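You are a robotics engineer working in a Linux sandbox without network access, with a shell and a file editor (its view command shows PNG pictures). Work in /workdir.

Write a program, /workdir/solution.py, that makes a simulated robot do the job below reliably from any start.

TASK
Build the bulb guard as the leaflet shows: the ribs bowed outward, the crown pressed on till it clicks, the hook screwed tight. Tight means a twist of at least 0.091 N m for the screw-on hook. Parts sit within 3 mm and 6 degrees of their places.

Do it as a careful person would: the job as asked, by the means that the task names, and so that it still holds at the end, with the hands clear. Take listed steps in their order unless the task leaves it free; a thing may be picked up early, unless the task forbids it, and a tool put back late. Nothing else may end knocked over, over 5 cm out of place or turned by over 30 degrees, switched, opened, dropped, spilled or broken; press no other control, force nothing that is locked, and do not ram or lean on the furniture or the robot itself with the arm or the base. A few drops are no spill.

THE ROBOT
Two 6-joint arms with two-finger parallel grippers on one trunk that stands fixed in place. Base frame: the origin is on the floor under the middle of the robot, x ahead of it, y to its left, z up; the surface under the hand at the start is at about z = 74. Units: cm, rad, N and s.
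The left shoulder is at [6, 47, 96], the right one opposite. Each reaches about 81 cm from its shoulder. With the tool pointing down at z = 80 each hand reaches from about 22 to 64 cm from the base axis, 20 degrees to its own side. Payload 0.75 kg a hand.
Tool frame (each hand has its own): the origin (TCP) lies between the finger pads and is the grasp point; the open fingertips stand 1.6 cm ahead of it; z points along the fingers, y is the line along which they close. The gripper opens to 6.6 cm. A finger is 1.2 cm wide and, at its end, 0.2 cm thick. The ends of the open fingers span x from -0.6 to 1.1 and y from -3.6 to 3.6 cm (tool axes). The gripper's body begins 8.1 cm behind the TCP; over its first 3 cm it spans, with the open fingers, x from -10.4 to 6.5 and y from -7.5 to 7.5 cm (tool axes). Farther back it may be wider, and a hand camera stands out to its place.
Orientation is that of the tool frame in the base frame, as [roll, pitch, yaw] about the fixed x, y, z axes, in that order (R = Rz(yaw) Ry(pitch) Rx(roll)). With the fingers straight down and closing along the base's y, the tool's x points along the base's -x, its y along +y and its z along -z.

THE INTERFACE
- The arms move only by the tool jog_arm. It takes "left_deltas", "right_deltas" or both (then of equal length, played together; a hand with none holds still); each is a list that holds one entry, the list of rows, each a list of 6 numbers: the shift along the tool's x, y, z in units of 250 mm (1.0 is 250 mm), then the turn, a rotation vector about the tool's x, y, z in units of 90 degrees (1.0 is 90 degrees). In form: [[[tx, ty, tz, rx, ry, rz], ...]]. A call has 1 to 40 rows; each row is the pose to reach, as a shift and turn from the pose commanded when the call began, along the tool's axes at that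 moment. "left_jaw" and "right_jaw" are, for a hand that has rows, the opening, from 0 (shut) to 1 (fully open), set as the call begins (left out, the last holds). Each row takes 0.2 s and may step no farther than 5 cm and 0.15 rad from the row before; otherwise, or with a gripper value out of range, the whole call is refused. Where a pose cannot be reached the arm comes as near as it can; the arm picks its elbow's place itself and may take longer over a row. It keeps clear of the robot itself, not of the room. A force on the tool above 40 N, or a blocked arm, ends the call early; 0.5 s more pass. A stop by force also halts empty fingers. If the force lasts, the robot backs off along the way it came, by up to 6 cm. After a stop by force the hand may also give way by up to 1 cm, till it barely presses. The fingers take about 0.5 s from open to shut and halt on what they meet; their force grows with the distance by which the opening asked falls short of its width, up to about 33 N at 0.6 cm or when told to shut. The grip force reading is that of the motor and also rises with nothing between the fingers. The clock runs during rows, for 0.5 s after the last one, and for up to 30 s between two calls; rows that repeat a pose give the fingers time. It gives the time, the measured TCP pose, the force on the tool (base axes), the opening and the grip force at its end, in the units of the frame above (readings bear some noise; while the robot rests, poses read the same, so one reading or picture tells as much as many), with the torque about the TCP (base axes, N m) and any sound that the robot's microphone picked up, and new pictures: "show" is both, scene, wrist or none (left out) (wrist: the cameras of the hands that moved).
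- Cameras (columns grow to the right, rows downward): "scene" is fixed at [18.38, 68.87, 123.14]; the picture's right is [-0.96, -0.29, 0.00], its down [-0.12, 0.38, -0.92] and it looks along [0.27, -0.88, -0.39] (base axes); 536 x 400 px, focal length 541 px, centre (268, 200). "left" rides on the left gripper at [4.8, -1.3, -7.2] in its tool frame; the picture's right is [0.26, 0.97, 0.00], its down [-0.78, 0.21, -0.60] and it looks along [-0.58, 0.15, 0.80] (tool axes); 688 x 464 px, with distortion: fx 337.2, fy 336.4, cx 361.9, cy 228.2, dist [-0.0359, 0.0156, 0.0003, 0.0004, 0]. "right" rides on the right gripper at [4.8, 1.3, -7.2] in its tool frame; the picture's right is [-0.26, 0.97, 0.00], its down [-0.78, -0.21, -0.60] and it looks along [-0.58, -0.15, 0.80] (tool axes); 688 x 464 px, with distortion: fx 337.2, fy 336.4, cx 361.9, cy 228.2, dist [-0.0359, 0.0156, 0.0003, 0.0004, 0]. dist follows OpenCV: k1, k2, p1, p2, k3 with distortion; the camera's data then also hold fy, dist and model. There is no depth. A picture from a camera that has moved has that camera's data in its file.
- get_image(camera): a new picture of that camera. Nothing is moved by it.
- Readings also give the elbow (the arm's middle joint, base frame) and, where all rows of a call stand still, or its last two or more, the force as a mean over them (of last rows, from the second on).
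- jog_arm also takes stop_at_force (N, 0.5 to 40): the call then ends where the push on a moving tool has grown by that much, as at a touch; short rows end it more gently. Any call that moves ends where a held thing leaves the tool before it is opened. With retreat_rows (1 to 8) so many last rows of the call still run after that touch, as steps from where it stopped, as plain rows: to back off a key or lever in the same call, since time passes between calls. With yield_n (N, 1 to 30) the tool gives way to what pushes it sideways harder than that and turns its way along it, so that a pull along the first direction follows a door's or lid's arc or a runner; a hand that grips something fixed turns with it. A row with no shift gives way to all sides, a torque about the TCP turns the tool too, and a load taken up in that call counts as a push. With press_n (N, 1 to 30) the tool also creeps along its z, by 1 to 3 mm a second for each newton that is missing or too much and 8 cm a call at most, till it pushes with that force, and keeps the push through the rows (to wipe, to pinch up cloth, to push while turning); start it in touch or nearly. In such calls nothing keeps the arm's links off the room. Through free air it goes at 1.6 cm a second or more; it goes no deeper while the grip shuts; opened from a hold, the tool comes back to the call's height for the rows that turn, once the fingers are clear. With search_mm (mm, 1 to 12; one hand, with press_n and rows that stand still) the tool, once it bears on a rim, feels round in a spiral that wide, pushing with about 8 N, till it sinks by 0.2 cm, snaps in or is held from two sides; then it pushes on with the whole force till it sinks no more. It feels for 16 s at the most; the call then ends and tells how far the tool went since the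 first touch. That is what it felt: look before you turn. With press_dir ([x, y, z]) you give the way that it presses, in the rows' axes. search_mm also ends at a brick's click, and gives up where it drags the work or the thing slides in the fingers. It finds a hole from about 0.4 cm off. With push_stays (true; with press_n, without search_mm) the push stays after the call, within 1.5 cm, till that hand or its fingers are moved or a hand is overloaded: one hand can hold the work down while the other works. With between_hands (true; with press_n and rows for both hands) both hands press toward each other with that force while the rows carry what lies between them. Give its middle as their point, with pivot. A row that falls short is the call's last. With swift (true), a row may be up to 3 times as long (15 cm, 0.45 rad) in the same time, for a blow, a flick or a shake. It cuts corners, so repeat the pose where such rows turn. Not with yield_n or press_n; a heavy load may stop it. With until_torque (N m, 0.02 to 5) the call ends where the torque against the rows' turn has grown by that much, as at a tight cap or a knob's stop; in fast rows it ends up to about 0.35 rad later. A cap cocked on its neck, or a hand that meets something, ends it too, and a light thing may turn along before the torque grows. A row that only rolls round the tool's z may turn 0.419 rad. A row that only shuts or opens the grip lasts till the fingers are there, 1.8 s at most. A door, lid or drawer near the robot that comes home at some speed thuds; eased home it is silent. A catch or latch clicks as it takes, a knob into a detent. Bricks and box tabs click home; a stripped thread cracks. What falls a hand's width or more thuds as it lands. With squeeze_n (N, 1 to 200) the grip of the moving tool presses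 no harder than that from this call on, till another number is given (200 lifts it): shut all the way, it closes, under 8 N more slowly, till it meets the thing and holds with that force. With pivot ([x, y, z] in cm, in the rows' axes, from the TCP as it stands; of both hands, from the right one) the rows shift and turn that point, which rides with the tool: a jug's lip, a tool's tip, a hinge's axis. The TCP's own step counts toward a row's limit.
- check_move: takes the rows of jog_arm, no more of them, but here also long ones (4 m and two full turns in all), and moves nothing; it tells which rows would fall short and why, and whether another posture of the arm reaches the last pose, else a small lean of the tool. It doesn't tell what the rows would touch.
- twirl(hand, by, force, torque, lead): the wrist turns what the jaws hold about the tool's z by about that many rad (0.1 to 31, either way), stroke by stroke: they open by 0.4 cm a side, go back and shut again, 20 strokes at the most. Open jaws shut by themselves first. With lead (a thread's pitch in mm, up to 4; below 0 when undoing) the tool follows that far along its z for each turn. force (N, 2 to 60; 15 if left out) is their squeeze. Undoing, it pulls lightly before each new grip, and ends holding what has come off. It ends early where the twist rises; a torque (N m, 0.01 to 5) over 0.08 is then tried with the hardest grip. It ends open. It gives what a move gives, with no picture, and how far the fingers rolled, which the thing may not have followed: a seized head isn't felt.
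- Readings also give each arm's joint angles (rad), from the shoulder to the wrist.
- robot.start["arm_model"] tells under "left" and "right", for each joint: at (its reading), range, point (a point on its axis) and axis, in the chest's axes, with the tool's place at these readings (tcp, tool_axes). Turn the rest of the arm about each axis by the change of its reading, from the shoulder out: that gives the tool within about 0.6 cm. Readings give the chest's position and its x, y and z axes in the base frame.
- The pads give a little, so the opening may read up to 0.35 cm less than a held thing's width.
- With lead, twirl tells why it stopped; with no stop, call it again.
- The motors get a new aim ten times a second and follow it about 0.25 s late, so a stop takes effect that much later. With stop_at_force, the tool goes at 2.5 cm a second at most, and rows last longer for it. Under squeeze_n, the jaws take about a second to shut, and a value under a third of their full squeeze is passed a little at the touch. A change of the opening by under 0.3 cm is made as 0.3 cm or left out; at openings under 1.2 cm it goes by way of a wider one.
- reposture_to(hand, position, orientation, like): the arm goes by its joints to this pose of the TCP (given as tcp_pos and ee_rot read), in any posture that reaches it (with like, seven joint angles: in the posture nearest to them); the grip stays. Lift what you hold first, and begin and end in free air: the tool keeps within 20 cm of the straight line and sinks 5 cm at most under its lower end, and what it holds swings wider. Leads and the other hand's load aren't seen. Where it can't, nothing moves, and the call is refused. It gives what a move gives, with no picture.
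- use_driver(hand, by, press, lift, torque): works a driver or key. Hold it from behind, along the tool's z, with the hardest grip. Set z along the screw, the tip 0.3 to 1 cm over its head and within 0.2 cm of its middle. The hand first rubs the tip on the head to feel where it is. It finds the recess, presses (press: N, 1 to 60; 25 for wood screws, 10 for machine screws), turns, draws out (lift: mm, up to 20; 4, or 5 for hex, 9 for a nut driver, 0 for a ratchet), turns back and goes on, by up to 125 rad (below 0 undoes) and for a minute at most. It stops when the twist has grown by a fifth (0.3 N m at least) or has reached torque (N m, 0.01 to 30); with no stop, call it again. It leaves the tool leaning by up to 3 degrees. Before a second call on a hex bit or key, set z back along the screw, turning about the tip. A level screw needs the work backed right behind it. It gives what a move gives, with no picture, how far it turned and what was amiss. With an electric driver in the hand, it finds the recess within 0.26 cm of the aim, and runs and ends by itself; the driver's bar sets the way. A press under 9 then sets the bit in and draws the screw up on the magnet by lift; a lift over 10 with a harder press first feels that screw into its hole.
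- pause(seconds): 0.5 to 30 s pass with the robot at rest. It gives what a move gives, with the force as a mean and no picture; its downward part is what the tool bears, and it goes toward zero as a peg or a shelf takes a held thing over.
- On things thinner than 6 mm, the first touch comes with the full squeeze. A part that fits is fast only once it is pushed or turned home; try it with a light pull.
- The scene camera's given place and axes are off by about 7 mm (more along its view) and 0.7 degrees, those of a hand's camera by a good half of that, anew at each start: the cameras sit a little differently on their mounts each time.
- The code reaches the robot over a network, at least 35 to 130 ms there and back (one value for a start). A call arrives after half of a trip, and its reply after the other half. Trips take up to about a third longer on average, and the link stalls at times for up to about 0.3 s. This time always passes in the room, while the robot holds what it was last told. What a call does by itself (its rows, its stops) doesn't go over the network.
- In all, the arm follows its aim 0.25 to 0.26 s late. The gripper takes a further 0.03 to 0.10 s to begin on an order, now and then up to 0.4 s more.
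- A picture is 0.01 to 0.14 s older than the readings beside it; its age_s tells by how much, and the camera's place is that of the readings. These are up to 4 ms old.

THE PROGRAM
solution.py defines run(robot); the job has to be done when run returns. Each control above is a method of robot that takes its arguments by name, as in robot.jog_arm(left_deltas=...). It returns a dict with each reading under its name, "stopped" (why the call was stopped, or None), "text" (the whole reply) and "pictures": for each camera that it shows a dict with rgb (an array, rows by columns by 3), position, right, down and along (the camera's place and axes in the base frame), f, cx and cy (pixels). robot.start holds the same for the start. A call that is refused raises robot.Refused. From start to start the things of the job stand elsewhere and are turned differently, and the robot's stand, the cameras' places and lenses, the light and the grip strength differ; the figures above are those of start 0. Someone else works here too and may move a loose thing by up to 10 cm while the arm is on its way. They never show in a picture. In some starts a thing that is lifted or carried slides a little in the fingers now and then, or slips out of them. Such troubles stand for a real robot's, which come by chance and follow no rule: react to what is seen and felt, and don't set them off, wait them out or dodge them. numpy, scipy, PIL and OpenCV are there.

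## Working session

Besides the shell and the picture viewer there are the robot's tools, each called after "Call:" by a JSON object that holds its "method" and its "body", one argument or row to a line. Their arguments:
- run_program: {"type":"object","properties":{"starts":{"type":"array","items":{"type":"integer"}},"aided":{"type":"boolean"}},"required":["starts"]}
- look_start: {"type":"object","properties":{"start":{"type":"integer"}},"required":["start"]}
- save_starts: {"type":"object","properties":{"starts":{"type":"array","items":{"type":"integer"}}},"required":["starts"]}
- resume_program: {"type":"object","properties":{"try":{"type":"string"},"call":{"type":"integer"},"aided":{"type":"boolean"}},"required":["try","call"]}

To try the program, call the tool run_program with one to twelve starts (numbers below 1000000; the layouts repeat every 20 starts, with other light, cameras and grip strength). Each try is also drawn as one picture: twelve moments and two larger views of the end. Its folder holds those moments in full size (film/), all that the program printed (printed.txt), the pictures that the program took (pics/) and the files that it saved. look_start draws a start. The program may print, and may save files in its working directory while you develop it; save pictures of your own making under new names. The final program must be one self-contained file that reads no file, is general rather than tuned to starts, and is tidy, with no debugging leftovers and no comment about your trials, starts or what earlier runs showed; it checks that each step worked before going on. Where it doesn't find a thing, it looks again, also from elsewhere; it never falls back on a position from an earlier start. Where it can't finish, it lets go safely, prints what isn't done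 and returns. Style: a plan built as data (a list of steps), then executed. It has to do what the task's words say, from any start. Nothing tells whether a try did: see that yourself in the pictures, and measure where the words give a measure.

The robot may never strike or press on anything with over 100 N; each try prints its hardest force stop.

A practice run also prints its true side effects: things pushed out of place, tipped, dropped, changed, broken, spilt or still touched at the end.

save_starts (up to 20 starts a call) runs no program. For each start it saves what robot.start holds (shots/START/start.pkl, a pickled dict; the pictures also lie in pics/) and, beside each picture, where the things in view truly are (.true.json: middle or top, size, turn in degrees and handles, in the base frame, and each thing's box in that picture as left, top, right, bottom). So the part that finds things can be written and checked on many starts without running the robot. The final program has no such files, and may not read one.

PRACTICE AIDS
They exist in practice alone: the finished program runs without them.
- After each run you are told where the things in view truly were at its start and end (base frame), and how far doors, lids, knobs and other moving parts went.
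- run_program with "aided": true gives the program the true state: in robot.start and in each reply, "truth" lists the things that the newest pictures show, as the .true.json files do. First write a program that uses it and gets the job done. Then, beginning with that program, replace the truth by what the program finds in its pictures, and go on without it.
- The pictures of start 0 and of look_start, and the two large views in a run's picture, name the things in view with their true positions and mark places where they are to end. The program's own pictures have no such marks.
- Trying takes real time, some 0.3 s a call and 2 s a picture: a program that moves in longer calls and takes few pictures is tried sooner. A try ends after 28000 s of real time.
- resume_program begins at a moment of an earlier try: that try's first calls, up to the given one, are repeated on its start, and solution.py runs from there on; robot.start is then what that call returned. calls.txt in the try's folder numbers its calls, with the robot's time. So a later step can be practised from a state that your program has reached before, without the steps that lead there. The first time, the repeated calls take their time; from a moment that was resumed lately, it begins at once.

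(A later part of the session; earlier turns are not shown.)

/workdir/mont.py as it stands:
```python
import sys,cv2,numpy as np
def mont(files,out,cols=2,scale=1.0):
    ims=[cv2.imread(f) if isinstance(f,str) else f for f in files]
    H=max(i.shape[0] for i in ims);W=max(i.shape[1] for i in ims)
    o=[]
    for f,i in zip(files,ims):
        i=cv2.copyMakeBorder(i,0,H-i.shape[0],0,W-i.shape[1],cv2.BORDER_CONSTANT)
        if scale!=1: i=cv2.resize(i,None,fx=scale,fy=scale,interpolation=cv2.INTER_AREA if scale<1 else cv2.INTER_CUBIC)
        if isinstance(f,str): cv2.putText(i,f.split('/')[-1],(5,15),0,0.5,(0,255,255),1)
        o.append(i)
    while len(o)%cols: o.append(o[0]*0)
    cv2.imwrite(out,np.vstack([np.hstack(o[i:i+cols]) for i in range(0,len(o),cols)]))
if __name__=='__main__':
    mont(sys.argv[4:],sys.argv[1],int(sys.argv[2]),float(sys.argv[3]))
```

Call:
{"method": "run_program", "body": {
  "starts": [250,251,252,253,254,255,256,257,258,259]
}}

```text
start 250: the program ran to its end; ended at 1348 s after 794 calls; force stops 0; side effects: none; picture: runs/074_start250/film.png
truly, at the start (base frame, cm): guard collar middle [49.7, 1.3, 76.9], turned -90.0 degrees; holder bush middle [42.2, 14.4, 77.3], turned -90.0 degrees; curved guard rib middle [45.4, 21.8, 82.9], turned 0.0 degrees; curved guard rib middle [45.4, 28.0, 82.9], turned 0.0 degrees; curved guard rib middle [45.4, 34.2, 82.9], turned 0.0 degrees; curved guard rib middle [44.3, -19.2, 82.9], turned 0.0 degrees; curved guard rib middle [44.3, -25.4, 82.9], turned 0.0 degrees; curved guard rib middle [44.3, -31.6, 82.9], turned 0.0 degrees; guard hoop middle [57.2, 20.3, 76.8], turned -90.0 degrees; guard crown middle [58.1, -15.7, 77.7], turned -90.0 degrees; screw-on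 hook middle [42.6, -11.2, 78.9], turned -90.0 degrees; bulb guard jig board middle [49.7, 1.3, 75.6], turned -90.0 degrees
truly, at the end (base frame, cm): guard collar middle [38.8, -2.9, 76.9], turned -94.0 degrees; holder bush middle [38.8, -3.0, 77.7], turned 87.0 degrees; curved guard rib middle [42.7, -1.0, 83.2], turned 25.0 degrees; curved guard rib middle [39.0, 1.5, 83.2], turned 87.0 degrees; curved guard rib middle [35.2, -0.5, 83.2], turned 147.0 degrees; curved guard rib middle [42.4, -5.4, 83.2], turned -35.0 degrees; curved guard rib middle [38.5, -7.2, 83.2], turned -94.0 degrees; curved guard rib middle [34.9, -4.8, 83.2], turned -153.0 degrees; guard hoop middle [38.8, -2.9, 83.8], turned -91.0 degrees; guard crown middle [38.8, -2.9, 90.8], turned -65.0 degrees; screw-on hook middle [38.7, -2.9, 94.3], turned -163.0 degrees
The bulb guard is built.

start 251: the program ran to its end; ended at 1280 s after 717 calls; force stops 0; side effects: none; picture: runs/074_start251/film.png
truly, at the start (base frame, cm): guard collar middle [44.4, 1.3, 76.9], turned -91.0 degrees; holder bush middle [37.2, 14.5, 77.3], turned -91.0 degrees; curved guard rib middle [40.5, 21.9, 82.9], turned -1.0 degrees; curved guard rib middle [40.7, 28.1, 82.9], turned -1.0 degrees; curved guard rib middle [40.8, 34.3, 82.9], turned -1.0 degrees; curved guard rib middle [38.7, -19.0, 82.9], turned -1.0 degrees; curved guard rib middle [38.6, -25.2, 82.9], turned -1.0 degrees; curved guard rib middle [38.5, -31.4, 82.9], turned -1.0 degrees; guard hoop middle [52.3, 20.2, 76.8], turned -91.0 degrees; guard crown middle [52.6, -15.8, 77.7], turned -91.0 degrees; screw-on hook middle [37.2, -11.1, 78.9], turned -91.0 degrees; bulb guard jig board middle [44.4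, 1.3, 75.6], turned -91.0 degrees
truly, at the end (base frame, cm): guard collar middle [34.6, 0.6, 76.9], turned -155.0 degrees; holder bush middle [34.5, 0.6, 77.7], turned -94.0 degrees; curved guard rib middle [38.5, 2.4, 83.2], turned 25.0 degrees; curved guard rib middle [35.0, 5.0, 83.2], turned 84.0 degrees; curved guard rib middle [31.0, 3.2, 83.2], turned 144.0 degrees; curved guard rib middle [38.1, -1.9, 83.2], turned -36.0 degrees; curved guard rib middle [34.1, -3.7, 83.2], turned -96.0 degrees; curved guard rib middle [30.6, -1.1, 83.2], turned -156.0 degrees; guard hoop middle [34.6, 0.6, 83.8], turned -161.0 degrees; guard crown middle [34.6, 0.6, 90.8], turned -92.0 degrees; screw-on hook middle [34.6, 0.6, 94.3], turned 15.0 degrees; bulb guard jig board middle [44.4, 1.3, 75.6], turned -91.0 degrees
The bulb guard is built.

start 252: the program ran to its end; ended at 1343 s after 772 calls; force stops 0; side effects: none; picture: runs/074_start252/film.png
truly, at the start (base frame, cm): guard collar middle [47.6, 8.6, 76.9], turned -90.0 degrees; holder bush middle [40.2, 21.6, 77.3], turned -90.0 degrees; curved guard rib middle [43.4, 29.1, 82.9], turned 0.0 degrees; curved guard rib middle [43.4, 35.3, 82.9], turned 0.0 degrees; curved guard rib middle [43.5, 41.5, 82.9], turned 0.0 degrees; curved guard rib middle [42.2, -11.9, 82.9], turned 0.0 degrees; curved guard rib middle [42.1, -18.1, 82.9], turned 0.0 degrees; curved guard rib middle [42.1, -24.3, 82.9], turned 0.0 degrees; guard hoop middle [55.2, 27.5, 76.8], turned -90.0 degrees; guard crown middle [56.0, -8.5, 77.7], turned -90.0 degrees; screw-on hook middle [40.5, -3.9, 78.9], turned -90.0 degrees; bulb guard jig board middle [47.6, 8.6, 75.6], turned -90.0 degrees
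truly, at the end (base frame, cm): guard collar middle [37.5, 0.6, 76.9], turned -95.0 degrees; holder bush middle [37.5, 0.6, 77.7], turned -125.0 degrees; curved guard rib middle [41.5, 2.5, 83.2], turned 26.0 degrees; curved guard rib middle [37.9, 5.0, 83.2], turned 86.0 degrees; curved guard rib middle [33.9, 3.1, 83.2], turned 146.0 degrees; curved guard rib middle [41.2, -1.7, 83.2], turned -35.0 degrees; curved guard rib middle [37.2, -3.7, 83.2], turned -95.0 degrees; curved guard rib middle [33.6, -1.1, 83.2], turned -155.0 degrees; guard hoop middle [37.6, 0.7, 83.8], turned -162.0 degrees; guard crown middle [37.5, 0.6, 90.8], turned -67.0 degrees; screw-on hook middle [37.6, 0.6, 94.3], turned 17.0 degrees; bulb guard jig board middle [47.6, 8.6, 75.6], turned -90.0 degrees
The bulb guard is built.

start 253: the program ran to its end; ended at 1235 s after 694 calls; force stops 0; side effects: none; picture: runs/074_start253/film.png
truly, at the start (base frame, cm): guard collar middle [43.8, -3.8, 76.9], turned -90.0 degrees; holder bush middle [36.3, 9.2, 77.3], turned -90.0 degrees; curved guard rib middle [39.5, 16.7, 82.9], turned 0.0 degrees; curved guard rib middle [39.5, 22.9, 82.9], turned 0.0 degrees; curved guard rib middle [39.5, 29.1, 82.9], turned 0.0 degrees; curved guard rib middle [38.4, -24.3, 82.9], turned 0.0 degrees; curved guard rib middle [38.4, -30.5, 82.9], turned 0.0 degrees; curved guard rib middle [38.4, -36.7, 82.9], turned 0.0 degrees; guard hoop middle [51.3, 15.2, 76.8], turned -90.0 degrees; guard crown middle [52.2, -20.8, 77.7], turned -90.0 degrees; screw-on hook middle [36.7, -16.3, 78.9], turned -90.0 degrees; bulb guard jig board middle [43.8, -3.8, 75.6], turned -90.0 degrees; bulb guard leaflet middle [74.5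, 6.1, 87.3], turned -90.0 degrees
truly, at the end (base frame, cm): guard collar middle [34.4, -1.6, 76.9], turned -93.0 degrees; holder bush middle [34.5, -1.6, 77.7], turned -93.0 degrees; curved guard rib middle [38.3, 0.4, 83.2], turned 27.0 degrees; curved guard rib middle [34.6, 2.8, 83.2], turned 87.0 degrees; curved guard rib middle [30.8, 0.9, 83.2], turned 146.0 degrees; curved guard rib middle [38.0, -4.0, 83.2], turned -34.0 degrees; curved guard rib middle [34.2, -5.9, 83.2], turned -93.0 degrees; curved guard rib middle [30.5, -3.6, 83.2], turned -153.0 degrees; guard hoop middle [34.4, -1.6, 83.8], turned -161.0 degrees; guard crown middle [34.4, -1.6, 90.8], turned -89.0 degrees; screw-on hook middle [34.3, -1.6, 94.3], turned -152.0 degrees; bulb guard jig board middle [43.8, -3.8, 75.6], turned -90.0 degrees
The bulb guard is built.

start 254: the program ran to its end; ended at 1447 s after 844 calls; force stops 0; side effects: none; picture: runs/074_start254/film.png
truly, at the start (base frame, cm): guard collar middle [49.5, 1.5, 76.9], turned -88.0 degrees; holder bush middle [41.5, 14.2, 77.3], turned -88.0 degrees; curved guard rib middle [44.4, 21.8, 82.9], turned 2.0 degrees; curved guard rib middle [44.2, 28.0, 82.9], turned 2.0 degrees; curved guard rib middle [44.0, 34.2, 82.9], turned 2.0 degrees; curved guard rib middle [45.0, -19.2, 82.9], turned 2.0 degrees; curved guard rib middle [45.3, -25.4, 82.9], turned 2.0 degrees; curved guard rib middle [45.5, -31.6, 82.9], turned 2.0 degrees; guard hoop middle [56.3, 20.7, 76.8], turned -88.0 degrees; guard crown middle [58.7, -15.2, 77.7], turned -88.0 degrees; screw-on hook middle [43.0, -11.3, 78.9], turned -88.0 degrees; bulb guard jig board middle [49.5, 1.5, 75.6], turned -88.0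 degrees
truly, at the end (base frame, cm): guard collar middle [38.8, -3.6, 76.9], turned -91.0 degrees; holder bush middle [38.8, -3.5, 77.7], turned 89.0 degrees; curved guard rib middle [42.6, -1.5, 83.2], turned 29.0 degrees; curved guard rib middle [38.8, 0.8, 83.2], turned 89.0 degrees; curved guard rib middle [35.0, -1.4, 83.2], turned 150.0 degrees; curved guard rib middle [42.5, -5.8, 83.2], turned -32.0 degrees; curved guard rib middle [38.7, -7.9, 83.2], turned -91.0 degrees; curved guard rib middle [35.0, -5.7, 83.2], turned -151.0 degrees; guard hoop middle [38.8, -3.5, 83.8], turned -148.0 degrees; guard crown middle [38.8, -3.6, 90.8], turned -90.0 degrees; screw-on hook middle [38.8, -3.5, 94.3], turned 16.0 degrees; bulb guard jig board middle [49.5, 1.5, 75.6], turned -88.0 degrees
press the crown on till it clicks: the crown is not where it was
The bulb guard is built.

start 255: the program ran to its end; ended at 1340 s after 765 calls; force stops 0; side effects: none; picture: runs/074_start255/film.png
truly, at the start (base frame, cm): guard collar middle [44.6, -9.1, 76.9], turned -89.0 degrees; holder bush middle [36.7, 3.8, 77.3], turned -89.0 degrees; curved guard rib middle [39.8, 11.3, 82.9], turned 1.0 degrees; curved guard rib middle [39.6, 17.5, 82.9], turned 1.0 degrees; curved guard rib middle [39.5, 23.7, 82.9], turned 1.0 degrees; curved guard rib middle [39.8, -29.7, 82.9], turned 1.0 degrees; curved guard rib middle [39.9, -35.9, 82.9], turned 1.0 degrees; curved guard rib middle [40.1, -42.1, 82.9], turned 1.0 degrees; guard hoop middle [51.6, 10.1, 76.8], turned -89.0 degrees; guard crown middle [53.5, -25.8, 77.7], turned -89.0 degrees; screw-on hook middle [37.9, -21.8, 78.9], turned -89.0 degrees; bulb guard jig board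 middle [44.6, -9.1, 75.6], turned -89.0 degrees
truly, at the end (base frame, cm): guard collar middle [32.9, -2.6, 76.9], turned -25.0 degrees; holder bush middle [32.9, -2.7, 77.7], turned 65.0 degrees; curved guard rib middle [36.5, -0.2, 83.2], turned 34.0 degrees; curved guard rib middle [32.5, 1.7, 83.2], turned 96.0 degrees; curved guard rib middle [28.9, -0.8, 83.2], turned 155.0 degrees; curved guard rib middle [36.8, -4.6, 83.2], turned -26.0 degrees; curved guard rib middle [33.2, -7.0, 83.2], turned -86.0 degrees; curved guard rib middle [29.3, -5.2, 83.2], turned -145.0 degrees; guard hoop middle [32.9, -2.6, 83.8], turned -90.0 degrees; guard crown middle [32.9, -2.6, 90.8], turned -84.0 degrees; screw-on hook middle [32.8, -2.7, 94.3], turned -170.0 degrees; bulb guard jig board middle [44.6, -9.1, 75.6], turned -89.0 degrees
stand the collar within reach of both hands: the collar is not where it was
The bulb guard is built.

start 256: the program ran to its end; ended at 1286 s after 733 calls; force stops 0; side effects: none; picture: runs/074_start256/film.png
truly, at the start (base frame, cm): guard collar middle [42.7, -4.1, 76.9], turned -90.0 degrees; holder bush middle [35.2, 8.9, 77.3], turned -90.0 degrees; curved guard rib middle [38.4, 16.4, 82.9], turned 0.0 degrees; curved guard rib middle [38.5, 22.6, 82.9], turned 0.0 degrees; curved guard rib middle [38.5, 28.8, 82.9], turned 0.0 degrees; curved guard rib middle [37.3, -24.6, 82.9], turned 0.0 degrees; curved guard rib middle [37.3, -30.8, 82.9], turned 0.0 degrees; curved guard rib middle [37.3, -37.0, 82.9], turned 0.0 degrees; guard hoop middle [50.2, 14.9, 76.8], turned -90.0 degrees; guard crown middle [51.1, -21.1, 77.7], turned -90.0 degrees; screw-on hook middle [35.6, -16.6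, 78.9], turned -90.0 degrees; bulb guard jig board middle [42.7, -4.1, 75.6], turned -90.0 degrees
truly, at the end (base frame, cm): guard collar middle [36.4, -1.2, 76.9], turned -88.0 degrees; holder bush middle [36.4, -1.3, 77.7], turned -88.0 degrees; curved guard rib middle [40.1, 1.1, 83.2], turned 31.0 degrees; curved guard rib middle [36.2, 3.2, 83.2], turned 93.0 degrees; curved guard rib middle [32.7, 1.0, 83.2], turned 152.0 degrees; curved guard rib middle [40.2, -3.3, 83.2], turned -30.0 degrees; curved guard rib middle [36.7, -5.5, 83.2], turned -89.0 degrees; curved guard rib middle [32.8, -3.5, 83.2], turned -149.0 degrees; guard hoop middle [36.5, -1.1, 83.8], turned -144.0 degrees; guard crown middle [36.4, -1.2, 90.8], turned -118.0 degrees; screw-on hook middle [36.4, -1.2, 94.3], turned -157.0 degrees; bulb guard jig board middle [42.7, -4.1, 75.6], turned -90.0 degrees
The bulb guard is built.

start 257: the program ran to its end; ended at 1366 s after 716 calls; force stops 0; side effects: none; picture: runs/074_start257/film.png
truly, at the start (base frame, cm): guard collar middle [48.6, -5.7, 76.9], turned -88.0 degrees; holder bush middle [40.7, 7.1, 77.3], turned -88.0 degrees; curved guard rib middle [43.7, 14.7, 82.9], turned 2.0 degrees; curved guard rib middle [43.5, 20.9, 82.9], turned 2.0 degrees; curved guard rib middle [43.3, 27.1, 82.9], turned 2.0 degrees; curved guard rib middle [44.0, -26.3, 82.9], turned 2.0 degrees; curved guard rib middle [44.2, -32.5, 82.9], turned 2.0 degrees; curved guard rib middle [44.4, -38.7, 82.9], turned 2.0 degrees; guard hoop middle [55.5, 13.6, 76.8], turned -88.0 degrees; guard crown middle [57.7, -22.4, 77.7], turned -88.0 degrees; screw-on hook middle [42.0, -18.5, 78.9], turned -88.0 degrees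; bulb guard jig board middle [48.6, -5.7, 75.6], turned -88.0 degrees
truly, at the end (base frame, cm): guard collar middle [37.9, 1.4, 76.9], turned -157.0 degrees; holder bush middle [37.9, 1.4, 77.7], turned -157.0 degrees; curved guard rib middle [41.9, 3.1, 83.2], turned 23.0 degrees; curved guard rib middle [38.4, 5.7, 83.2], turned 83.0 degrees; curved guard rib middle [34.4, 4.0, 83.2], turned 145.0 degrees; curved guard rib middle [41.3, -1.3, 83.2], turned -38.0 degrees; curved guard rib middle [37.3, -2.9, 83.2], turned -98.0 degrees; curved guard rib middle [33.9, -0.3, 83.2], turned -156.0 degrees; guard hoop middle [37.9, 1.4, 83.8], turned -102.0 degrees; guard crown middle [37.9, 1.4, 90.8], turned -67.0 degrees; screw-on hook middle [37.8, 1.4, 94.3], turned -164.0 degrees; bulb guard jig board middle [48.6, -5.7, 75.6], turned -88.0 degrees
The bulb guard is built.

start 258: the program ran to its end; ended at 1325 s after 729 calls; force stops 0; side effects: none; picture: runs/074_start258/film.png
truly, at the start (base frame, cm): guard collar middle [43.4, 0.6, 76.9], turned -89.0 degrees; holder bush middle [35.7, 13.5, 77.3], turned -89.0 degrees; curved guard rib middle [38.8, 21.0, 82.9], turned 1.0 degrees; curved guard rib middle [38.7, 27.2, 82.9], turned 1.0 degrees; curved guard rib middle [38.6, 33.4, 82.9], turned 1.0 degrees; curved guard rib middle [38.4, -20.0, 82.9], turned 1.0 degrees; curved guard rib middle [38.5, -26.2, 82.9], turned 1.0 degrees; curved guard rib middle [38.6, -32.4, 82.9], turned 1.0 degrees; guard hoop middle [50.6, 19.7, 76.8], turned -89.0 degrees; guard crown middle [52.1, -16.3, 77.7], turned -89.0 degrees; screw-on hook middle [36.6, -12.1, 78.9], turned -89.0 degrees; bulb guard jig board middle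 [43.4, 0.6, 75.6], turned -89.0 degrees; bulb guard leaflet middle [76.2, 7.5, 87.3], turned -74.0 degrees
truly, at the end (base frame, cm): guard collar middle [33.8, 2.2, 76.9], turned -150.0 degrees; holder bush middle [33.8, 2.2, 77.7], turned -92.0 degrees; curved guard rib middle [37.6, 4.3, 83.2], turned 29.0 degrees; curved guard rib middle [33.8, 6.6, 83.2], turned 90.0 degrees; curved guard rib middle [30.0, 4.4, 83.2], turned 151.0 degrees; curved guard rib middle [37.5, 0.0, 83.2], turned -32.0 degrees; curved guard rib middle [33.7, -2.2, 83.2], turned -91.0 degrees; curved guard rib middle [30.0, 0.1, 83.2], turned -150.0 degrees; guard hoop middle [33.8, 2.2, 83.8], turned 146.0 degrees; guard crown middle [33.8, 2.2, 90.8], turned -90.0 degrees; screw-on hook middle [33.7, 2.2, 94.3], turned -161.0 degrees; bulb guard jig board middle [43.4, 0.6, 75.6], turned -89.0 degrees
The bulb guard is built.

start 259: the program ran to its end; ended at 1228 s after 694 calls; force stops 0; side effects: none; picture: runs/074_start259/film.png
truly, at the start (base frame, cm): guard collar middle [42.4, -2.9, 76.9], turned -91.0 degrees; holder bush middle [35.1, 10.3, 77.3], turned -91.0 degrees; curved guard rib middle [38.5, 17.7, 82.9], turned -1.0 degrees; curved guard rib middle [38.6, 23.9, 82.9], turned -1.0 degrees; curved guard rib middle [38.7, 30.1, 82.9], turned -1.0 degrees; curved guard rib middle [36.7, -23.3, 82.9], turned -1.0 degrees; curved guard rib middle [36.6, -29.5, 82.9], turned -1.0 degrees; curved guard rib middle [36.5, -35.7, 82.9], turned -1.0 degrees; guard hoop middle [50.2, 16.0, 76.8], turned -91.0 degrees; guard crown middle [50.6, -20.0, 77.7], turned -91.0 degrees; screw-on hook middle [35.2, -15.3, 78.9], turned -91.0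 degrees; bulb guard jig board middle [42.4, -2.9, 75.6], turned -91.0 degrees
truly, at the end (base frame, cm): guard collar middle [36.9, 0.2, 76.9], turned -95.0 degrees; holder bush middle [36.9, 0.1, 77.7], turned -95.0 degrees; curved guard rib middle [40.8, 2.0, 83.2], turned 25.0 degrees; curved guard rib middle [37.2, 4.5, 83.2], turned 86.0 degrees; curved guard rib middle [33.3, 2.7, 83.2], turned 145.0 degrees; curved guard rib middle [40.4, -2.3, 83.2], turned -36.0 degrees; curved guard rib middle [36.6, -4.2, 83.2], turned -95.0 degrees; curved guard rib middle [32.9, -1.7, 83.2], turned -155.0 degrees; guard hoop middle [36.9, 0.2, 83.8], turned -151.0 degrees; guard crown middle [36.9, 0.2, 90.8], turned -95.0 degrees; screw-on hook middle [36.8, 0.2, 94.3], turned -171.0 degrees; bulb guard jig board middle [42.4, -2.9, 75.6], turned -91.0 degrees
The bulb guard is built.
```

```bash
cd /workdir; python3 my/drift.py 074 | cut -c1-120; cmp solution.py runs/074_start250/solution.py && echo same
```

```text
074_start250 l n 12 at [39.7  0.6 89.2] z [-0.3 -0.9] moved [ 0.4 -0.  -0.1] pitch -2->1 roll 0->0 q1 0.89->0.91 q4 1.36
074_start251 l n 14 at [37.6  5.  90.8] z [-0.5 -0.9] moved [ 0.6 -0.5 -0.1] pitch 1->6 roll 1->1 q1 0.87->0.94 q4 1.60
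074_start252 l n 15 at [37.2  3.5 88.6] z [-0.5 -0.9] moved [ 1.4  0.  -0. ] pitch -3->4 roll -3->-0 q1 0.88->0.96 q4 1.
074_start253 l n 14 at [37.4  2.9 90. ] z [-0.5 -0.9] moved [-0.2 -0.8 -0.1] pitch 1->5 roll -1->-1 q1 0.88->0.93 q4 1.5
074_start254 l n 12 at [41.8  0.9 90.3] z [-0.4 -0.9] moved [ 0.5 -0.   0. ] pitch 1->2 roll 2->3 q1 0.96->0.98 q4 1.45
074_start255 l n 15 at [34.1  1.2 89.2] z [-0.4 -0.9] moved [ 0.3  0.5 -0.1] pitch -1->7 roll -1->-3 q1 0.79->0.88 q4 1.
074_start256 l n 15 at [36.7  3.  90.1] z [-0.4 -0.9] moved [ 1.9 -0.1 -0. ] pitch 0->9 roll -2->-3 q1 0.84->0.96 q4 1.4
074_start257 l n 12 at [40.7  4.1 90.9] z [-0.4 -0.9] moved [ 1.1  1.6 -0.3] pitch 2->7 roll -0->-1 q1 0.91->0.95 q4 1.5
074_start258 l n 13 at [35.7  5.8 90.4] z [-0.4 -0.9] moved [ 1.3  0.9 -0.4] pitch 1->6 roll 2->2 q1 0.77->0.85 q4 1.50
074_start259 l n 15 at [38.1  4.1 90. ] z [-0.5 -0.9] moved [ 1.8 -0.1  0.1] pitch 1->9 roll 2->1 q1 0.90->1.01 q4 1.56
same
```

View /workdir/runs/074_start255/film.png

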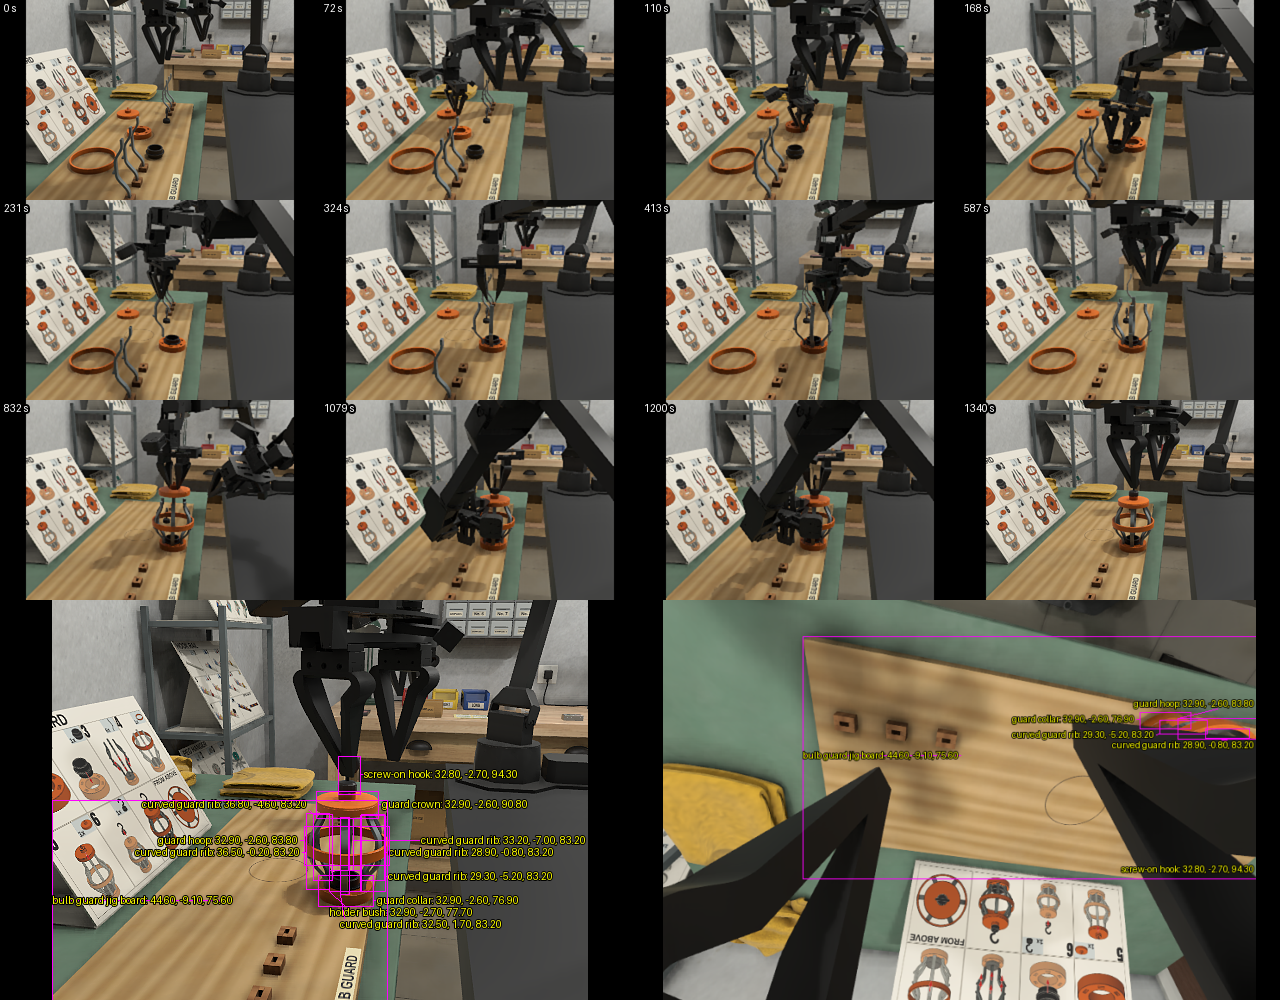

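Call:
{"method": "run_program", "body": {
  "starts": [260,261,262,263,264,265,266,267,268,269]
}}

```text
start 260: the program ran to its end; ended at 1192 s after 693 calls; force stops 0; side effects: none; picture: runs/075_start260/film.png
truly, at the start (base frame, cm): guard collar middle [44.0, -8.2, 76.9], turned -93.0 degrees; holder bush middle [37.1, 5.1, 77.3], turned -93.0 degrees; curved guard rib middle [40.6, 12.5, 82.9], turned -3.0 degrees; curved guard rib middle [40.9, 18.7, 82.9], turned -3.0 degrees; curved guard rib middle [41.2, 24.9, 82.9], turned -3.0 degrees; curved guard rib middle [37.7, -28.4, 82.9], turned -3.0 degrees; curved guard rib middle [37.5, -34.6, 82.9], turned -3.0 degrees; curved guard rib middle [37.2, -40.8, 82.9], turned -3.0 degrees; guard hoop middle [52.3, 10.4, 76.8], turned -93.0 degrees; guard crown middle [51.7, -25.6, 77.7], turned -93.0 degrees; screw-on hook middle [36.4, -20.4, 78.9], turned -93.0 degrees; bulb guard jig board middle [44.0, -8.2, 75.6], turned -93.0 degrees
truly, at the end (base frame, cm): guard collar middle [33.1, -1.2, 76.9], turned -105.0 degrees; holder bush middle [33.1, -1.2, 77.7], turned -105.0 degrees; curved guard rib middle [37.3, 0.0, 83.2], turned 15.0 degrees; curved guard rib middle [34.2, 3.1, 83.2], turned 75.0 degrees; curved guard rib middle [30.0, 1.9, 83.2], turned 136.0 degrees; curved guard rib middle [36.2, -4.2, 83.2], turned -45.0 degrees; curved guard rib middle [32.0, -5.4, 83.2], turned -105.0 degrees; curved guard rib middle [28.9, -2.4, 83.2], turned -164.0 degrees; guard hoop middle [33.1, -1.1, 83.8], turned -107.0 degrees; guard crown middle [33.1, -1.2, 90.8], turned -105.0 degrees; screw-on hook middle [33.1, -1.2, 94.3], turned -172.0 degrees; bulb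 guard jig board middle [44.0, -8.2, 75.6], turned -93.0 degrees
The bulb guard is built.

start 261: the program ran to its end; ended at 1218 s after 745 calls; force stops 0; side effects: none; picture: runs/075_start261/film.png
truly, at the start (base frame, cm): guard collar middle [49.2, -0.9, 76.9], turned -90.0 degrees; holder bush middle [41.6, 12.0, 77.3], turned -90.0 degrees; curved guard rib middle [44.8, 19.5, 82.9], turned 0.0 degrees; curved guard rib middle [44.8, 25.7, 82.9], turned 0.0 degrees; curved guard rib middle [44.7, 31.9, 82.9], turned 0.0 degrees; curved guard rib middle [44.0, -21.5, 82.9], turned 0.0 degrees; curved guard rib middle [44.1, -27.7, 82.9], turned 0.0 degrees; curved guard rib middle [44.1, -33.9, 82.9], turned 0.0 degrees; guard hoop middle [56.6, 18.1, 76.8], turned -90.0 degrees; guard crown middle [57.8, -17.9, 77.7], turned -90.0 degrees; screw-on hook middle [42.3, -13.5, 78.9], turned -90.0 degrees; bulb guard jig board middle [49.2, -0.9, 75.6], turned -90.0 degrees; bulb guard leaflet middle [80.1, -2.4, 87.3], turned -98.0 degrees
truly, at the end (base frame, cm): guard collar middle [39.1, -0.3, 76.9], turned -95.0 degrees; holder bush middle [39.1, -0.4, 77.7], turned 81.0 degrees; curved guard rib middle [43.1, 1.6, 83.2], turned 25.0 degrees; curved guard rib middle [39.5, 4.1, 83.2], turned 86.0 degrees; curved guard rib middle [35.6, 2.2, 83.2], turned 145.0 degrees; curved guard rib middle [42.7, -2.8, 83.2], turned -35.0 degrees; curved guard rib middle [38.7, -4.6, 83.2], turned -95.0 degrees; curved guard rib middle [35.2, -2.1, 83.2], turned -155.0 degrees; guard hoop middle [39.1, -0.3, 83.8], turned -151.0 degrees; guard crown middle [39.1, -0.3, 90.8], turned -69.0 degrees; screw-on hook middle [39.1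, -0.3, 94.3], turned -145.0 degrees
The bulb guard is built.

start 262: the program ran to its end; ended at 1308 s after 779 calls; force stops 0; side effects: none; picture: runs/075_start262/film.png
truly, at the start (base frame, cm): guard collar middle [43.1, -0.6, 76.9], turned -92.0 degrees; holder bush middle [36.0, 12.6, 77.3], turned -92.0 degrees; curved guard rib middle [39.4, 20.0, 82.9], turned -2.0 degrees; curved guard rib middle [39.6, 26.2, 82.9], turned -2.0 degrees; curved guard rib middle [39.8, 32.4, 82.9], turned -2.0 degrees; curved guard rib middle [37.2, -21.0, 82.9], turned -2.0 degrees; curved guard rib middle [37.0, -27.2, 82.9], turned -2.0 degrees; curved guard rib middle [36.8, -33.4, 82.9], turned -2.0 degrees; guard hoop middle [51.2, 18.1, 76.8], turned -92.0 degrees; guard crown middle [51.1, -17.9, 77.7], turned -92.0 degrees; screw-on hook middle [35.7, -13.0, 78.9], turned -92.0 degrees; bulb guard jig board middle [43.1, -0.6, 75.6], turned -92.0 degrees
truly, at the end (base frame, cm): guard collar middle [32.6, 1.3, 76.9], turned -33.0 degrees; holder bush middle [32.5, 1.4, 77.7], turned -123.0 degrees; curved guard rib middle [36.5, 3.2, 83.2], turned 26.0 degrees; curved guard rib middle [32.7, 5.7, 83.2], turned 88.0 degrees; curved guard rib middle [28.9, 3.7, 83.2], turned 148.0 degrees; curved guard rib middle [36.2, -1.1, 83.2], turned -36.0 degrees; curved guard rib middle [32.3, -3.0, 83.2], turned -94.0 degrees; curved guard rib middle [28.7, -0.7, 83.2], turned -152.0 degrees; guard hoop middle [32.6, 1.3, 83.8], turned -159.0 degrees; guard crown middle [32.6, 1.3, 90.8], turned -92.0 degrees; screw-on hook middle [32.5, 1.3, 94.3], turned -157.0 degrees; bulb guard jig board middle [43.1, -0.6, 75.6], turned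 -92.0 degrees
The bulb guard is built.

start 263: the program ran to its end; ended at 1177 s after 695 calls; force stops 0; side effects: none; picture: runs/075_start263/film.png
truly, at the start (base frame, cm): guard collar middle [44.8, 10.8, 76.9], turned -91.0 degrees; holder bush middle [37.6, 23.9, 77.3], turned -91.0 degrees; curved guard rib middle [40.9, 31.4, 82.9], turned -1.0 degrees; curved guard rib middle [41.1, 37.6, 82.9], turned -1.0 degrees; curved guard rib middle [41.2, 43.8, 82.9], turned -1.0 degrees; curved guard rib middle [39.2, -9.6, 82.9], turned -1.0 degrees; curved guard rib middle [39.0, -15.8, 82.9], turned -1.0 degrees; curved guard rib middle [38.9, -22.0, 82.9], turned -1.0 degrees; guard hoop middle [52.7, 29.6, 76.8], turned -91.0 degrees; guard crown middle [53.0, -6.4, 77.7], turned -91.0 degrees; screw-on hook middle [37.6, -1.6, 78.9], turned -91.0 degrees; bulb guard jig board middle [44.8, 10.8, 75.6], turned -91.0 degrees; bulb guard leaflet middle [77.2, 1.7, 87.3], turned -79.0 degrees
truly, at the end (base frame, cm): guard collar middle [35.6, -1.2, 76.9], turned -29.0 degrees; holder bush middle [35.5, -1.2, 77.7], turned 91.0 degrees; curved guard rib middle [39.3, 1.1, 83.2], turned 32.0 degrees; curved guard rib middle [35.5, 3.2, 83.2], turned 91.0 degrees; curved guard rib middle [31.8, 1.0, 83.2], turned 151.0 degrees; curved guard rib middle [39.4, -3.3, 83.2], turned -29.0 degrees; curved guard rib middle [35.6, -5.5, 83.2], turned -90.0 degrees; curved guard rib middle [31.8, -3.4, 83.2], turned -150.0 degrees; guard hoop middle [35.5, -1.2, 83.8], turned 145.0 degrees; guard crown middle [35.6, -1.2, 90.8], turned -59.0 degrees; screw-on hook middle [35.6, -1.2, 94.3], turned -94.0 degrees; bulb guard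 jig board middle [44.8, 10.8, 75.6], turned -91.0 degrees
The bulb guard is built.

start 264: the program ran to its end; ended at 1309 s after 750 calls; force stops 0; side effects: none; picture: runs/075_start264/film.png
truly, at the start (base frame, cm): guard collar middle [45.5, 3.5, 76.9], turned -89.0 degrees; holder bush middle [37.8, 16.4, 77.3], turned -89.0 degrees; curved guard rib middle [40.8, 23.9, 82.9], turned 1.0 degrees; curved guard rib middle [40.7, 30.1, 82.9], turned 1.0 degrees; curved guard rib middle [40.6, 36.3, 82.9], turned 1.0 degrees; curved guard rib middle [40.6, -17.1, 82.9], turned 1.0 degrees; curved guard rib middle [40.7, -23.3, 82.9], turned 1.0 degrees; curved guard rib middle [40.9, -29.5, 82.9], turned 1.0 degrees; guard hoop middle [52.6, 22.7, 76.8], turned -89.0 degrees; guard crown middle [54.3, -13.3, 77.7], turned -89.0 degrees; screw-on hook middle [38.8, -9.2, 78.9], turned -89.0 degrees; bulb guard jig board middle [45.5, 3.5, 75.6], turned -89.0 degrees
truly, at the end (base frame, cm): guard collar middle [34.9, -0.2, 76.9], turned -37.0 degrees; holder bush middle [34.9, -0.2, 77.7], turned -95.0 degrees; curved guard rib middle [38.9, 1.4, 83.2], turned 23.0 degrees; curved guard rib middle [35.4, 4.1, 83.2], turned 84.0 degrees; curved guard rib middle [31.4, 2.4, 83.2], turned 144.0 degrees; curved guard rib middle [38.4, -2.9, 83.2], turned -38.0 degrees; curved guard rib middle [34.3, -4.6, 83.2], turned -99.0 degrees; curved guard rib middle [30.9, -2.0, 83.2], turned -157.0 degrees; guard hoop middle [34.9, -0.3, 83.8], turned -163.0 degrees; guard crown middle [34.9, -0.2, 90.8], turned -68.0 degrees; screw-on hook middle [35.0, -0.2, 94.3], turned 27.0 degrees; bulb guard jig board middle [45.5, 3.5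, 75.6], turned -89.0 degrees
The bulb guard is built.

start 265: the program ran to its end; ended at 1223 s after 698 calls; force stops 0; side effects: none; picture: runs/075_start265/film.png
truly, at the start (base frame, cm): guard collar middle [41.9, 15.1, 76.9], turned -90.0 degrees; holder bush middle [34.3, 28.1, 77.3], turned -90.0 degrees; curved guard rib middle [37.4, 35.6, 82.9], turned 0.0 degrees; curved guard rib middle [37.4, 41.8, 82.9], turned 0.0 degrees; curved guard rib middle [37.4, 48.0, 82.9], turned 0.0 degrees; curved guard rib middle [36.7, -5.4, 82.9], turned 0.0 degrees; curved guard rib middle [36.7, -11.6, 82.9], turned 0.0 degrees; curved guard rib middle [36.7, -17.8, 82.9], turned 0.0 degrees; guard hoop middle [49.3, 34.2, 76.8], turned -90.0 degrees; guard crown middle [50.5, -1.8, 77.7], turned -90.0 degrees; screw-on hook middle [34.9, 2.5, 78.9], turned -90.0 degrees; bulb guard jig board middle [41.9, 15.1, 75.6], turned -90.0 degrees; bulb guard leaflet middle [70.0, 9.6, 87.3], turned -91.0 degrees
truly, at the end (base frame, cm): guard collar middle [33.5, 0.4, 76.9], turned -37.0 degrees; holder bush middle [33.6, 0.5, 77.7], turned 83.0 degrees; curved guard rib middle [37.5, 2.2, 83.2], turned 23.0 degrees; curved guard rib middle [34.0, 4.8, 83.2], turned 83.0 degrees; curved guard rib middle [30.1, 3.1, 83.2], turned 142.0 degrees; curved guard rib middle [37.0, -2.2, 83.2], turned -38.0 degrees; curved guard rib middle [32.9, -3.9, 83.2], turned -98.0 degrees; curved guard rib middle [29.5, -1.2, 83.2], turned -158.0 degrees; guard hoop middle [33.5, 0.5, 83.8], turned -160.0 degrees; guard crown middle [33.5, 0.4, 90.8], turned -97.0 degrees; screw-on hook middle [33.5, 0.4, 94.3], turned -116.0 degrees; bulb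 guard jig board middle [41.9, 15.1, 75.6], turned -90.0 degrees
start the hook on the crown's stud: the left arm cannot reach [32. 17. 80.]
The bulb guard is built.

start 266: the program ran to its end; ended at 1302 s after 763 calls; force stops 0; side effects: none; picture: runs/075_start266/film.png
truly, at the start (base frame, cm): guard collar middle [43.1, 6.9, 76.9], turned -89.0 degrees; holder bush middle [35.4, 19.8, 77.3], turned -89.0 degrees; curved guard rib middle [38.4, 27.3, 82.9], turned 1.0 degrees; curved guard rib middle [38.3, 33.5, 82.9], turned 1.0 degrees; curved guard rib middle [38.1, 39.7, 82.9], turned 1.0 degrees; curved guard rib middle [38.3, -13.7, 82.9], turned 1.0 degrees; curved guard rib middle [38.4, -19.9, 82.9], turned 1.0 degrees; curved guard rib middle [38.5, -26.1, 82.9], turned 1.0 degrees; guard hoop middle [50.2, 26.1, 76.8], turned -89.0 degrees; guard crown middle [52.0, -9.9, 77.7], turned -89.0 degrees; screw-on hook middle [36.4, -5.8, 78.9], turned -89.0 degrees; bulb guard jig board middle [43.1, 6.9, 75.6], turned -89.0 degrees
truly, at the end (base frame, cm): guard collar middle [35.9, 1.8, 76.9], turned -150.0 degrees; holder bush middle [35.9, 1.7, 77.7], turned -30.0 degrees; curved guard rib middle [39.7, 4.0, 83.2], turned 30.0 degrees; curved guard rib middle [35.9, 6.2, 83.2], turned 90.0 degrees; curved guard rib middle [32.2, 4.1, 83.2], turned 150.0 degrees; curved guard rib middle [39.7, -0.3, 83.2], turned -30.0 degrees; curved guard rib middle [36.1, -2.5, 83.2], turned -90.0 degrees; curved guard rib middle [32.1, -0.4, 83.2], turned -149.0 degrees; guard hoop middle [35.9, 1.8, 83.8], turned -155.0 degrees; guard crown middle [35.9, 1.8, 90.8], turned -60.0 degrees; screw-on hook middle [35.8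, 1.8, 94.3], turned -152.0 degrees; bulb guard jig board middle [43.1, 6.9, 75.6], turned -89.0 degrees
seat the bush in the collar: the bush is not where it was
The bulb guard is built.

start 267: the program ran to its end; ended at 1211 s after 715 calls; force stops 0; side effects: none; picture: runs/075_start267/film.png
truly, at the start (base frame, cm): guard collar middle [43.9, 13.9, 76.9], turned -92.0 degrees; holder bush middle [36.9, 27.2, 77.3], turned -92.0 degrees; curved guard rib middle [40.4, 34.5, 82.9], turned -2.0 degrees; curved guard rib middle [40.6, 40.7, 82.9], turned -2.0 degrees; curved guard rib middle [40.9, 46.9, 82.9], turned -2.0 degrees; curved guard rib middle [37.8, -6.4, 82.9], turned -2.0 degrees; curved guard rib middle [37.5, -12.6, 82.9], turned -2.0 degrees; curved guard rib middle [37.3, -18.8, 82.9], turned -2.0 degrees; guard hoop middle [52.1, 32.6, 76.8], turned -92.0 degrees; guard crown middle [51.7, -3.4, 77.7], turned -92.0 degrees; screw-on hook middle [36.4, 1.6, 78.9], turned -92.0 degrees; bulb guard jig board middle [43.9, 13.9, 75.6], turned -92.0 degrees
truly, at the end (base frame, cm): guard collar middle [37.0, -1.2, 76.9], turned 18.0 degrees; holder bush middle [37.0, -1.3, 77.7], turned 106.0 degrees; curved guard rib middle [41.1, 0.1, 83.2], turned 18.0 degrees; curved guard rib middle [37.9, 3.0, 83.2], turned 78.0 degrees; curved guard rib middle [33.8, 1.7, 83.2], turned 137.0 degrees; curved guard rib middle [40.2, -4.2, 83.2], turned -43.0 degrees; curved guard rib middle [36.0, -5.5, 83.2], turned -103.0 degrees; curved guard rib middle [32.8, -2.5, 83.2], turned -163.0 degrees; guard hoop middle [37.0, -1.2, 83.8], turned -166.0 degrees; guard crown middle [37.0, -1.2, 90.8], turned -132.0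 degrees; screw-on hook middle [37.0, -1.2, 94.3], turned 83.0 degrees; bulb guard jig board middle [43.9, 13.9, 75.6], turned -92.0 degrees
The bulb guard is built.

start 268: the program ran to its end; ended at 1308 s after 756 calls; force stops 0; side effects: none; picture: runs/075_start268/film.png
truly, at the start (base frame, cm): guard collar middle [44.7, -2.0, 76.9], turned -92.0 degrees; holder bush middle [37.6, 11.2, 77.3], turned -92.0 degrees; curved guard rib middle [41.0, 18.6, 82.9], turned -2.0 degrees; curved guard rib middle [41.2, 24.8, 82.9], turned -2.0 degrees; curved guard rib middle [41.4, 31.0, 82.9], turned -2.0 degrees; curved guard rib middle [38.8, -22.3, 82.9], turned -2.0 degrees; curved guard rib middle [38.6, -28.5, 82.9], turned -2.0 degrees; curved guard rib middle [38.4, -34.7, 82.9], turned -2.0 degrees; guard hoop middle [52.7, 16.8, 76.8], turned -92.0 degrees; guard crown middle [52.7, -19.3, 77.7], turned -92.0 degrees; screw-on hook middle [37.3, -14.4, 78.9], turned -92.0 degrees; bulb guard jig board middle [44.7, -2.0, 75.6], turned -92.0 degrees
truly, at the end (base frame, cm): guard collar middle [34.4, 0.0, 76.9], turned -31.0 degrees; holder bush middle [34.4, 0.0, 77.7], turned -91.0 degrees; curved guard rib middle [38.3, 2.1, 83.2], turned 28.0 degrees; curved guard rib middle [34.5, 4.4, 83.2], turned 89.0 degrees; curved guard rib middle [30.7, 2.2, 83.2], turned 149.0 degrees; curved guard rib middle [38.2, -2.2, 83.2], turned -32.0 degrees; curved guard rib middle [34.4, -4.3, 83.2], turned -90.0 degrees; curved guard rib middle [30.6, -2.0, 83.2], turned -151.0 degrees; guard hoop middle [34.4, 0.1, 83.8], turned -156.0 degrees; guard crown middle [34.4, 0.0, 90.8], turned -117.0 degrees; screw-on hook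 middle [34.4, 0.0, 94.3], turned -153.0 degrees; bulb guard jig board middle [44.7, -2.0, 75.6], turned -92.0 degrees
The bulb guard is built.

start 269: the program ran to its end; ended at 1213 s after 693 calls; force stops 0; side effects: none; picture: runs/075_start269/film.png
truly, at the start (base frame, cm): guard collar middle [42.9, -6.4, 76.9], turned -89.0 degrees; holder bush middle [35.3, 6.5, 77.3], turned -89.0 degrees; curved guard rib middle [38.5, 14.0, 82.9], turned 1.0 degrees; curved guard rib middle [38.4, 20.2, 82.9], turned 1.0 degrees; curved guard rib middle [38.4, 26.4, 82.9], turned 1.0 degrees; curved guard rib middle [37.8, -27.0, 82.9], turned 1.0 degrees; curved guard rib middle [37.9, -33.2, 82.9], turned 1.0 degrees; curved guard rib middle [37.9, -39.4, 82.9], turned 1.0 degrees; guard hoop middle [50.3, 12.6, 76.8], turned -89.0 degrees; guard crown middle [51.6, -23.4, 77.7], turned -89.0 degrees; screw-on hook middle [36.1, -19.1, 78.9], turned -89.0 degrees; bulb guard jig board middle [42.9, -6.4, 75.6], turned -89.0 degrees
truly, at the end (base frame, cm): guard collar middle [32.2, -1.5, 76.9], turned -96.0 degrees; holder bush middle [32.2, -1.5, 77.7], turned -106.0 degrees; curved guard rib middle [36.2, 0.3, 83.2], turned 24.0 degrees; curved guard rib middle [32.7, 2.9, 83.2], turned 83.0 degrees; curved guard rib middle [28.8, 1.2, 83.2], turned 144.0 degrees; curved guard rib middle [35.7, -4.1, 83.2], turned -37.0 degrees; curved guard rib middle [31.8, -5.8, 83.2], turned -97.0 degrees; curved guard rib middle [28.2, -3.3, 83.2], turned -156.0 degrees; guard hoop middle [32.2, -1.5, 83.8], turned -101.0 degrees; guard crown middle [32.2, -1.5, 90.8], turned -95.0 degrees; screw-on hook middle [32.1, -1.5, 94.3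], turned -140.0 degrees; bulb guard jig board middle [42.9, -6.4, 75.6], turned -89.0 degrees
The bulb guard is built.
```

```bash
cd /workdir; cmp solution.py runs/075_start260/solution.py && echo same; grep -nE "DEBUG|debug|open\(|pickle|truth|import " solution.py; grep -nE "#" solution.py | grep -v "# ------" | cut -c1-170; grep -niE "\b(trial|run [0-9]|start [0-9]|earlier)\b" solution.py; python3 my/drift.py 075 | cut -c1-118; ls runs/075_start265/film | tr '\n' ' '; python3 mont.py my/retries.png 2 0.75 runs/075_start265/film.png runs/074_start254/film.png runs/075_start266/film.png >/dev/null
```

```text
same
6:import contextlib
7:import itertools
8:from collections import namedtuple
10:import cv2
11:import numpy as np
12:from scipy.spatial import cKDTree
13:from scipy.spatial.transform import Rotation
1613:        """Finds the jig board, and with it how each arm's readings differ from the truth."""
175:TIP = np.array([0.36, 0.0, 1.68])  # midway between the fingertips, in the tool frame
237:# For searching: a paint, points on the thing, and for each of them two points beside it.
419:        # A rib's foot is easily taken for the edge of a slot, so it counts only against plain wood.
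721:# How far each motor's aim has to lead its joint before the joint follows, going up and going down.
724:STIFFNESS = np.array([43, 265, 227, 10, 37, 10]) * 100.0  # N cm per rad
726:LEAN, ESCAPE = 3.0, 15.0  # degrees by which a tool may lean to reach a goal, and to get clear
931:FOUND, ABSENT = 0.6, 0.45  # shares of a thing's outline
1160:KEEP_AWAY = {"bush": 7.5, "hoop": 13.0, "crown": 14.5, "hook": 14.0}  # from where the guard is built
1161:VANTAGES = [(30, (58, 48, 70, 35), (0, 30, -30, 60)), (36, (75, 62, 50), (50, -50, 0))]  # distance, steeps, sides
1193:# What the opening may read in a hold, how far the fingers open for it, and the grips in the part's frame.
1213:        self.haunts = {}  # for each part, the places from or to which it has been carried
1497:        # An arm that is held up by what it touches slides away from its shoulder.
1591:# Heights over the collar's underside, and over the crown's.
1594:NUT_GRIP = 1.9  # the TCP's height over the hook's underside
1595:SLOT_AZIMUTHS = (30, 90, 150, 210)  # in the order in which the left hand fills them; the right one mirrors it
1598:CROWN_RIM, HOOP_WALL = (3.2, 0, CROWN_SEAT + 0.62), (4.9, 0, HOOP_SEAT + 0.6)  # where fingertips go around them
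1600:RUNNING, TIGHT = 0.11, 0.16  # N m as read at the wrist, where some of it is friction
1750:            # Against plain wood the camera sees exactly where the rib's foot hangs.
2179:        except Exception as trouble:  # a refused call or a failed fit must not leave a part in the air either
075_start260 l n 10 at [36.8  2.8 90.1] z [-0.5 -0.9] moved [-0.1 -0.2 -0.1] pitch 0->0 roll -0->-0 q1 0.87->0.87 q4 1
075_start261 l n 15 at [39.2  0.9 88.6] z [-0.5 -0.9] moved [0.9 1.6 0.1] pitch -4->11 roll 2->-1 q1 0.96->1.09 q4 1.4
075_start262 l n 11 at [35.3  5.3 90.7] z [-0.5 -0.9] moved [ 0.5  0.3 -0.1] pitch 2->6 roll -0->-0 q1 0.81->0.85 q4 1
075_start263 r n 13 at [37.9 -5.2 90.5] z [-0.5  0.8] moved [ 0.9 -0.1 -0.2] pitch 1->6 roll -0->-0 q1 0.89->0.95 q4 1
075_start264 l n 12 at [37.7  3.1 90.7] z [-0.6 -0.8] moved [ 1.2  0.6 -0.3] pitch 1->5 roll 4->5 q1 0.93->0.98 q4 1.6
075_start265 r n 13 at [36.7 -3.4 91.3] z [-0.5  0.9] moved [ 0.6 -1.  -0.2] pitch 4->8 roll 4->4 q1 0.85->0.88 q4 1.5
075_start266 l n 16 at [36.9  4.2 90.4] z [-0.4 -0.9] moved [1.5 1.8 0. ] pitch 1->9 roll -2->-2 q1 0.82->0.89 q4 1.49
075_start267 r n 14 at [37.3 -5.1 90. ] z [-0.5  0.9] moved [ 0.9 -0.8 -0.2] pitch 0->7 roll -3->-2 q1 0.84->0.91 q4 1
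075_start268 l n 11 at [35.8  3.6 89.1] z [-0.5 -0.9] moved [ 0.1 -0.1 -0. ] pitch -3->-2 roll -1->-2 q1 0.85->0.87 q4
075_start269 l n 15 at [33.2  2.2 89.3] z [-0.6 -0.8] moved [ 0.2 -0.5 -0.1] pitch -2->5 roll 1->2 q1 0.86->0.94 q4 1.
00_0s.png 01_51s.png 02_95s.png 03_143s.png 04_203s.png 05_294s.png 06_384s.png 07_529s.png 08_742s.png 09_920s.png 10_1082s.png 11_1223s.png 
```

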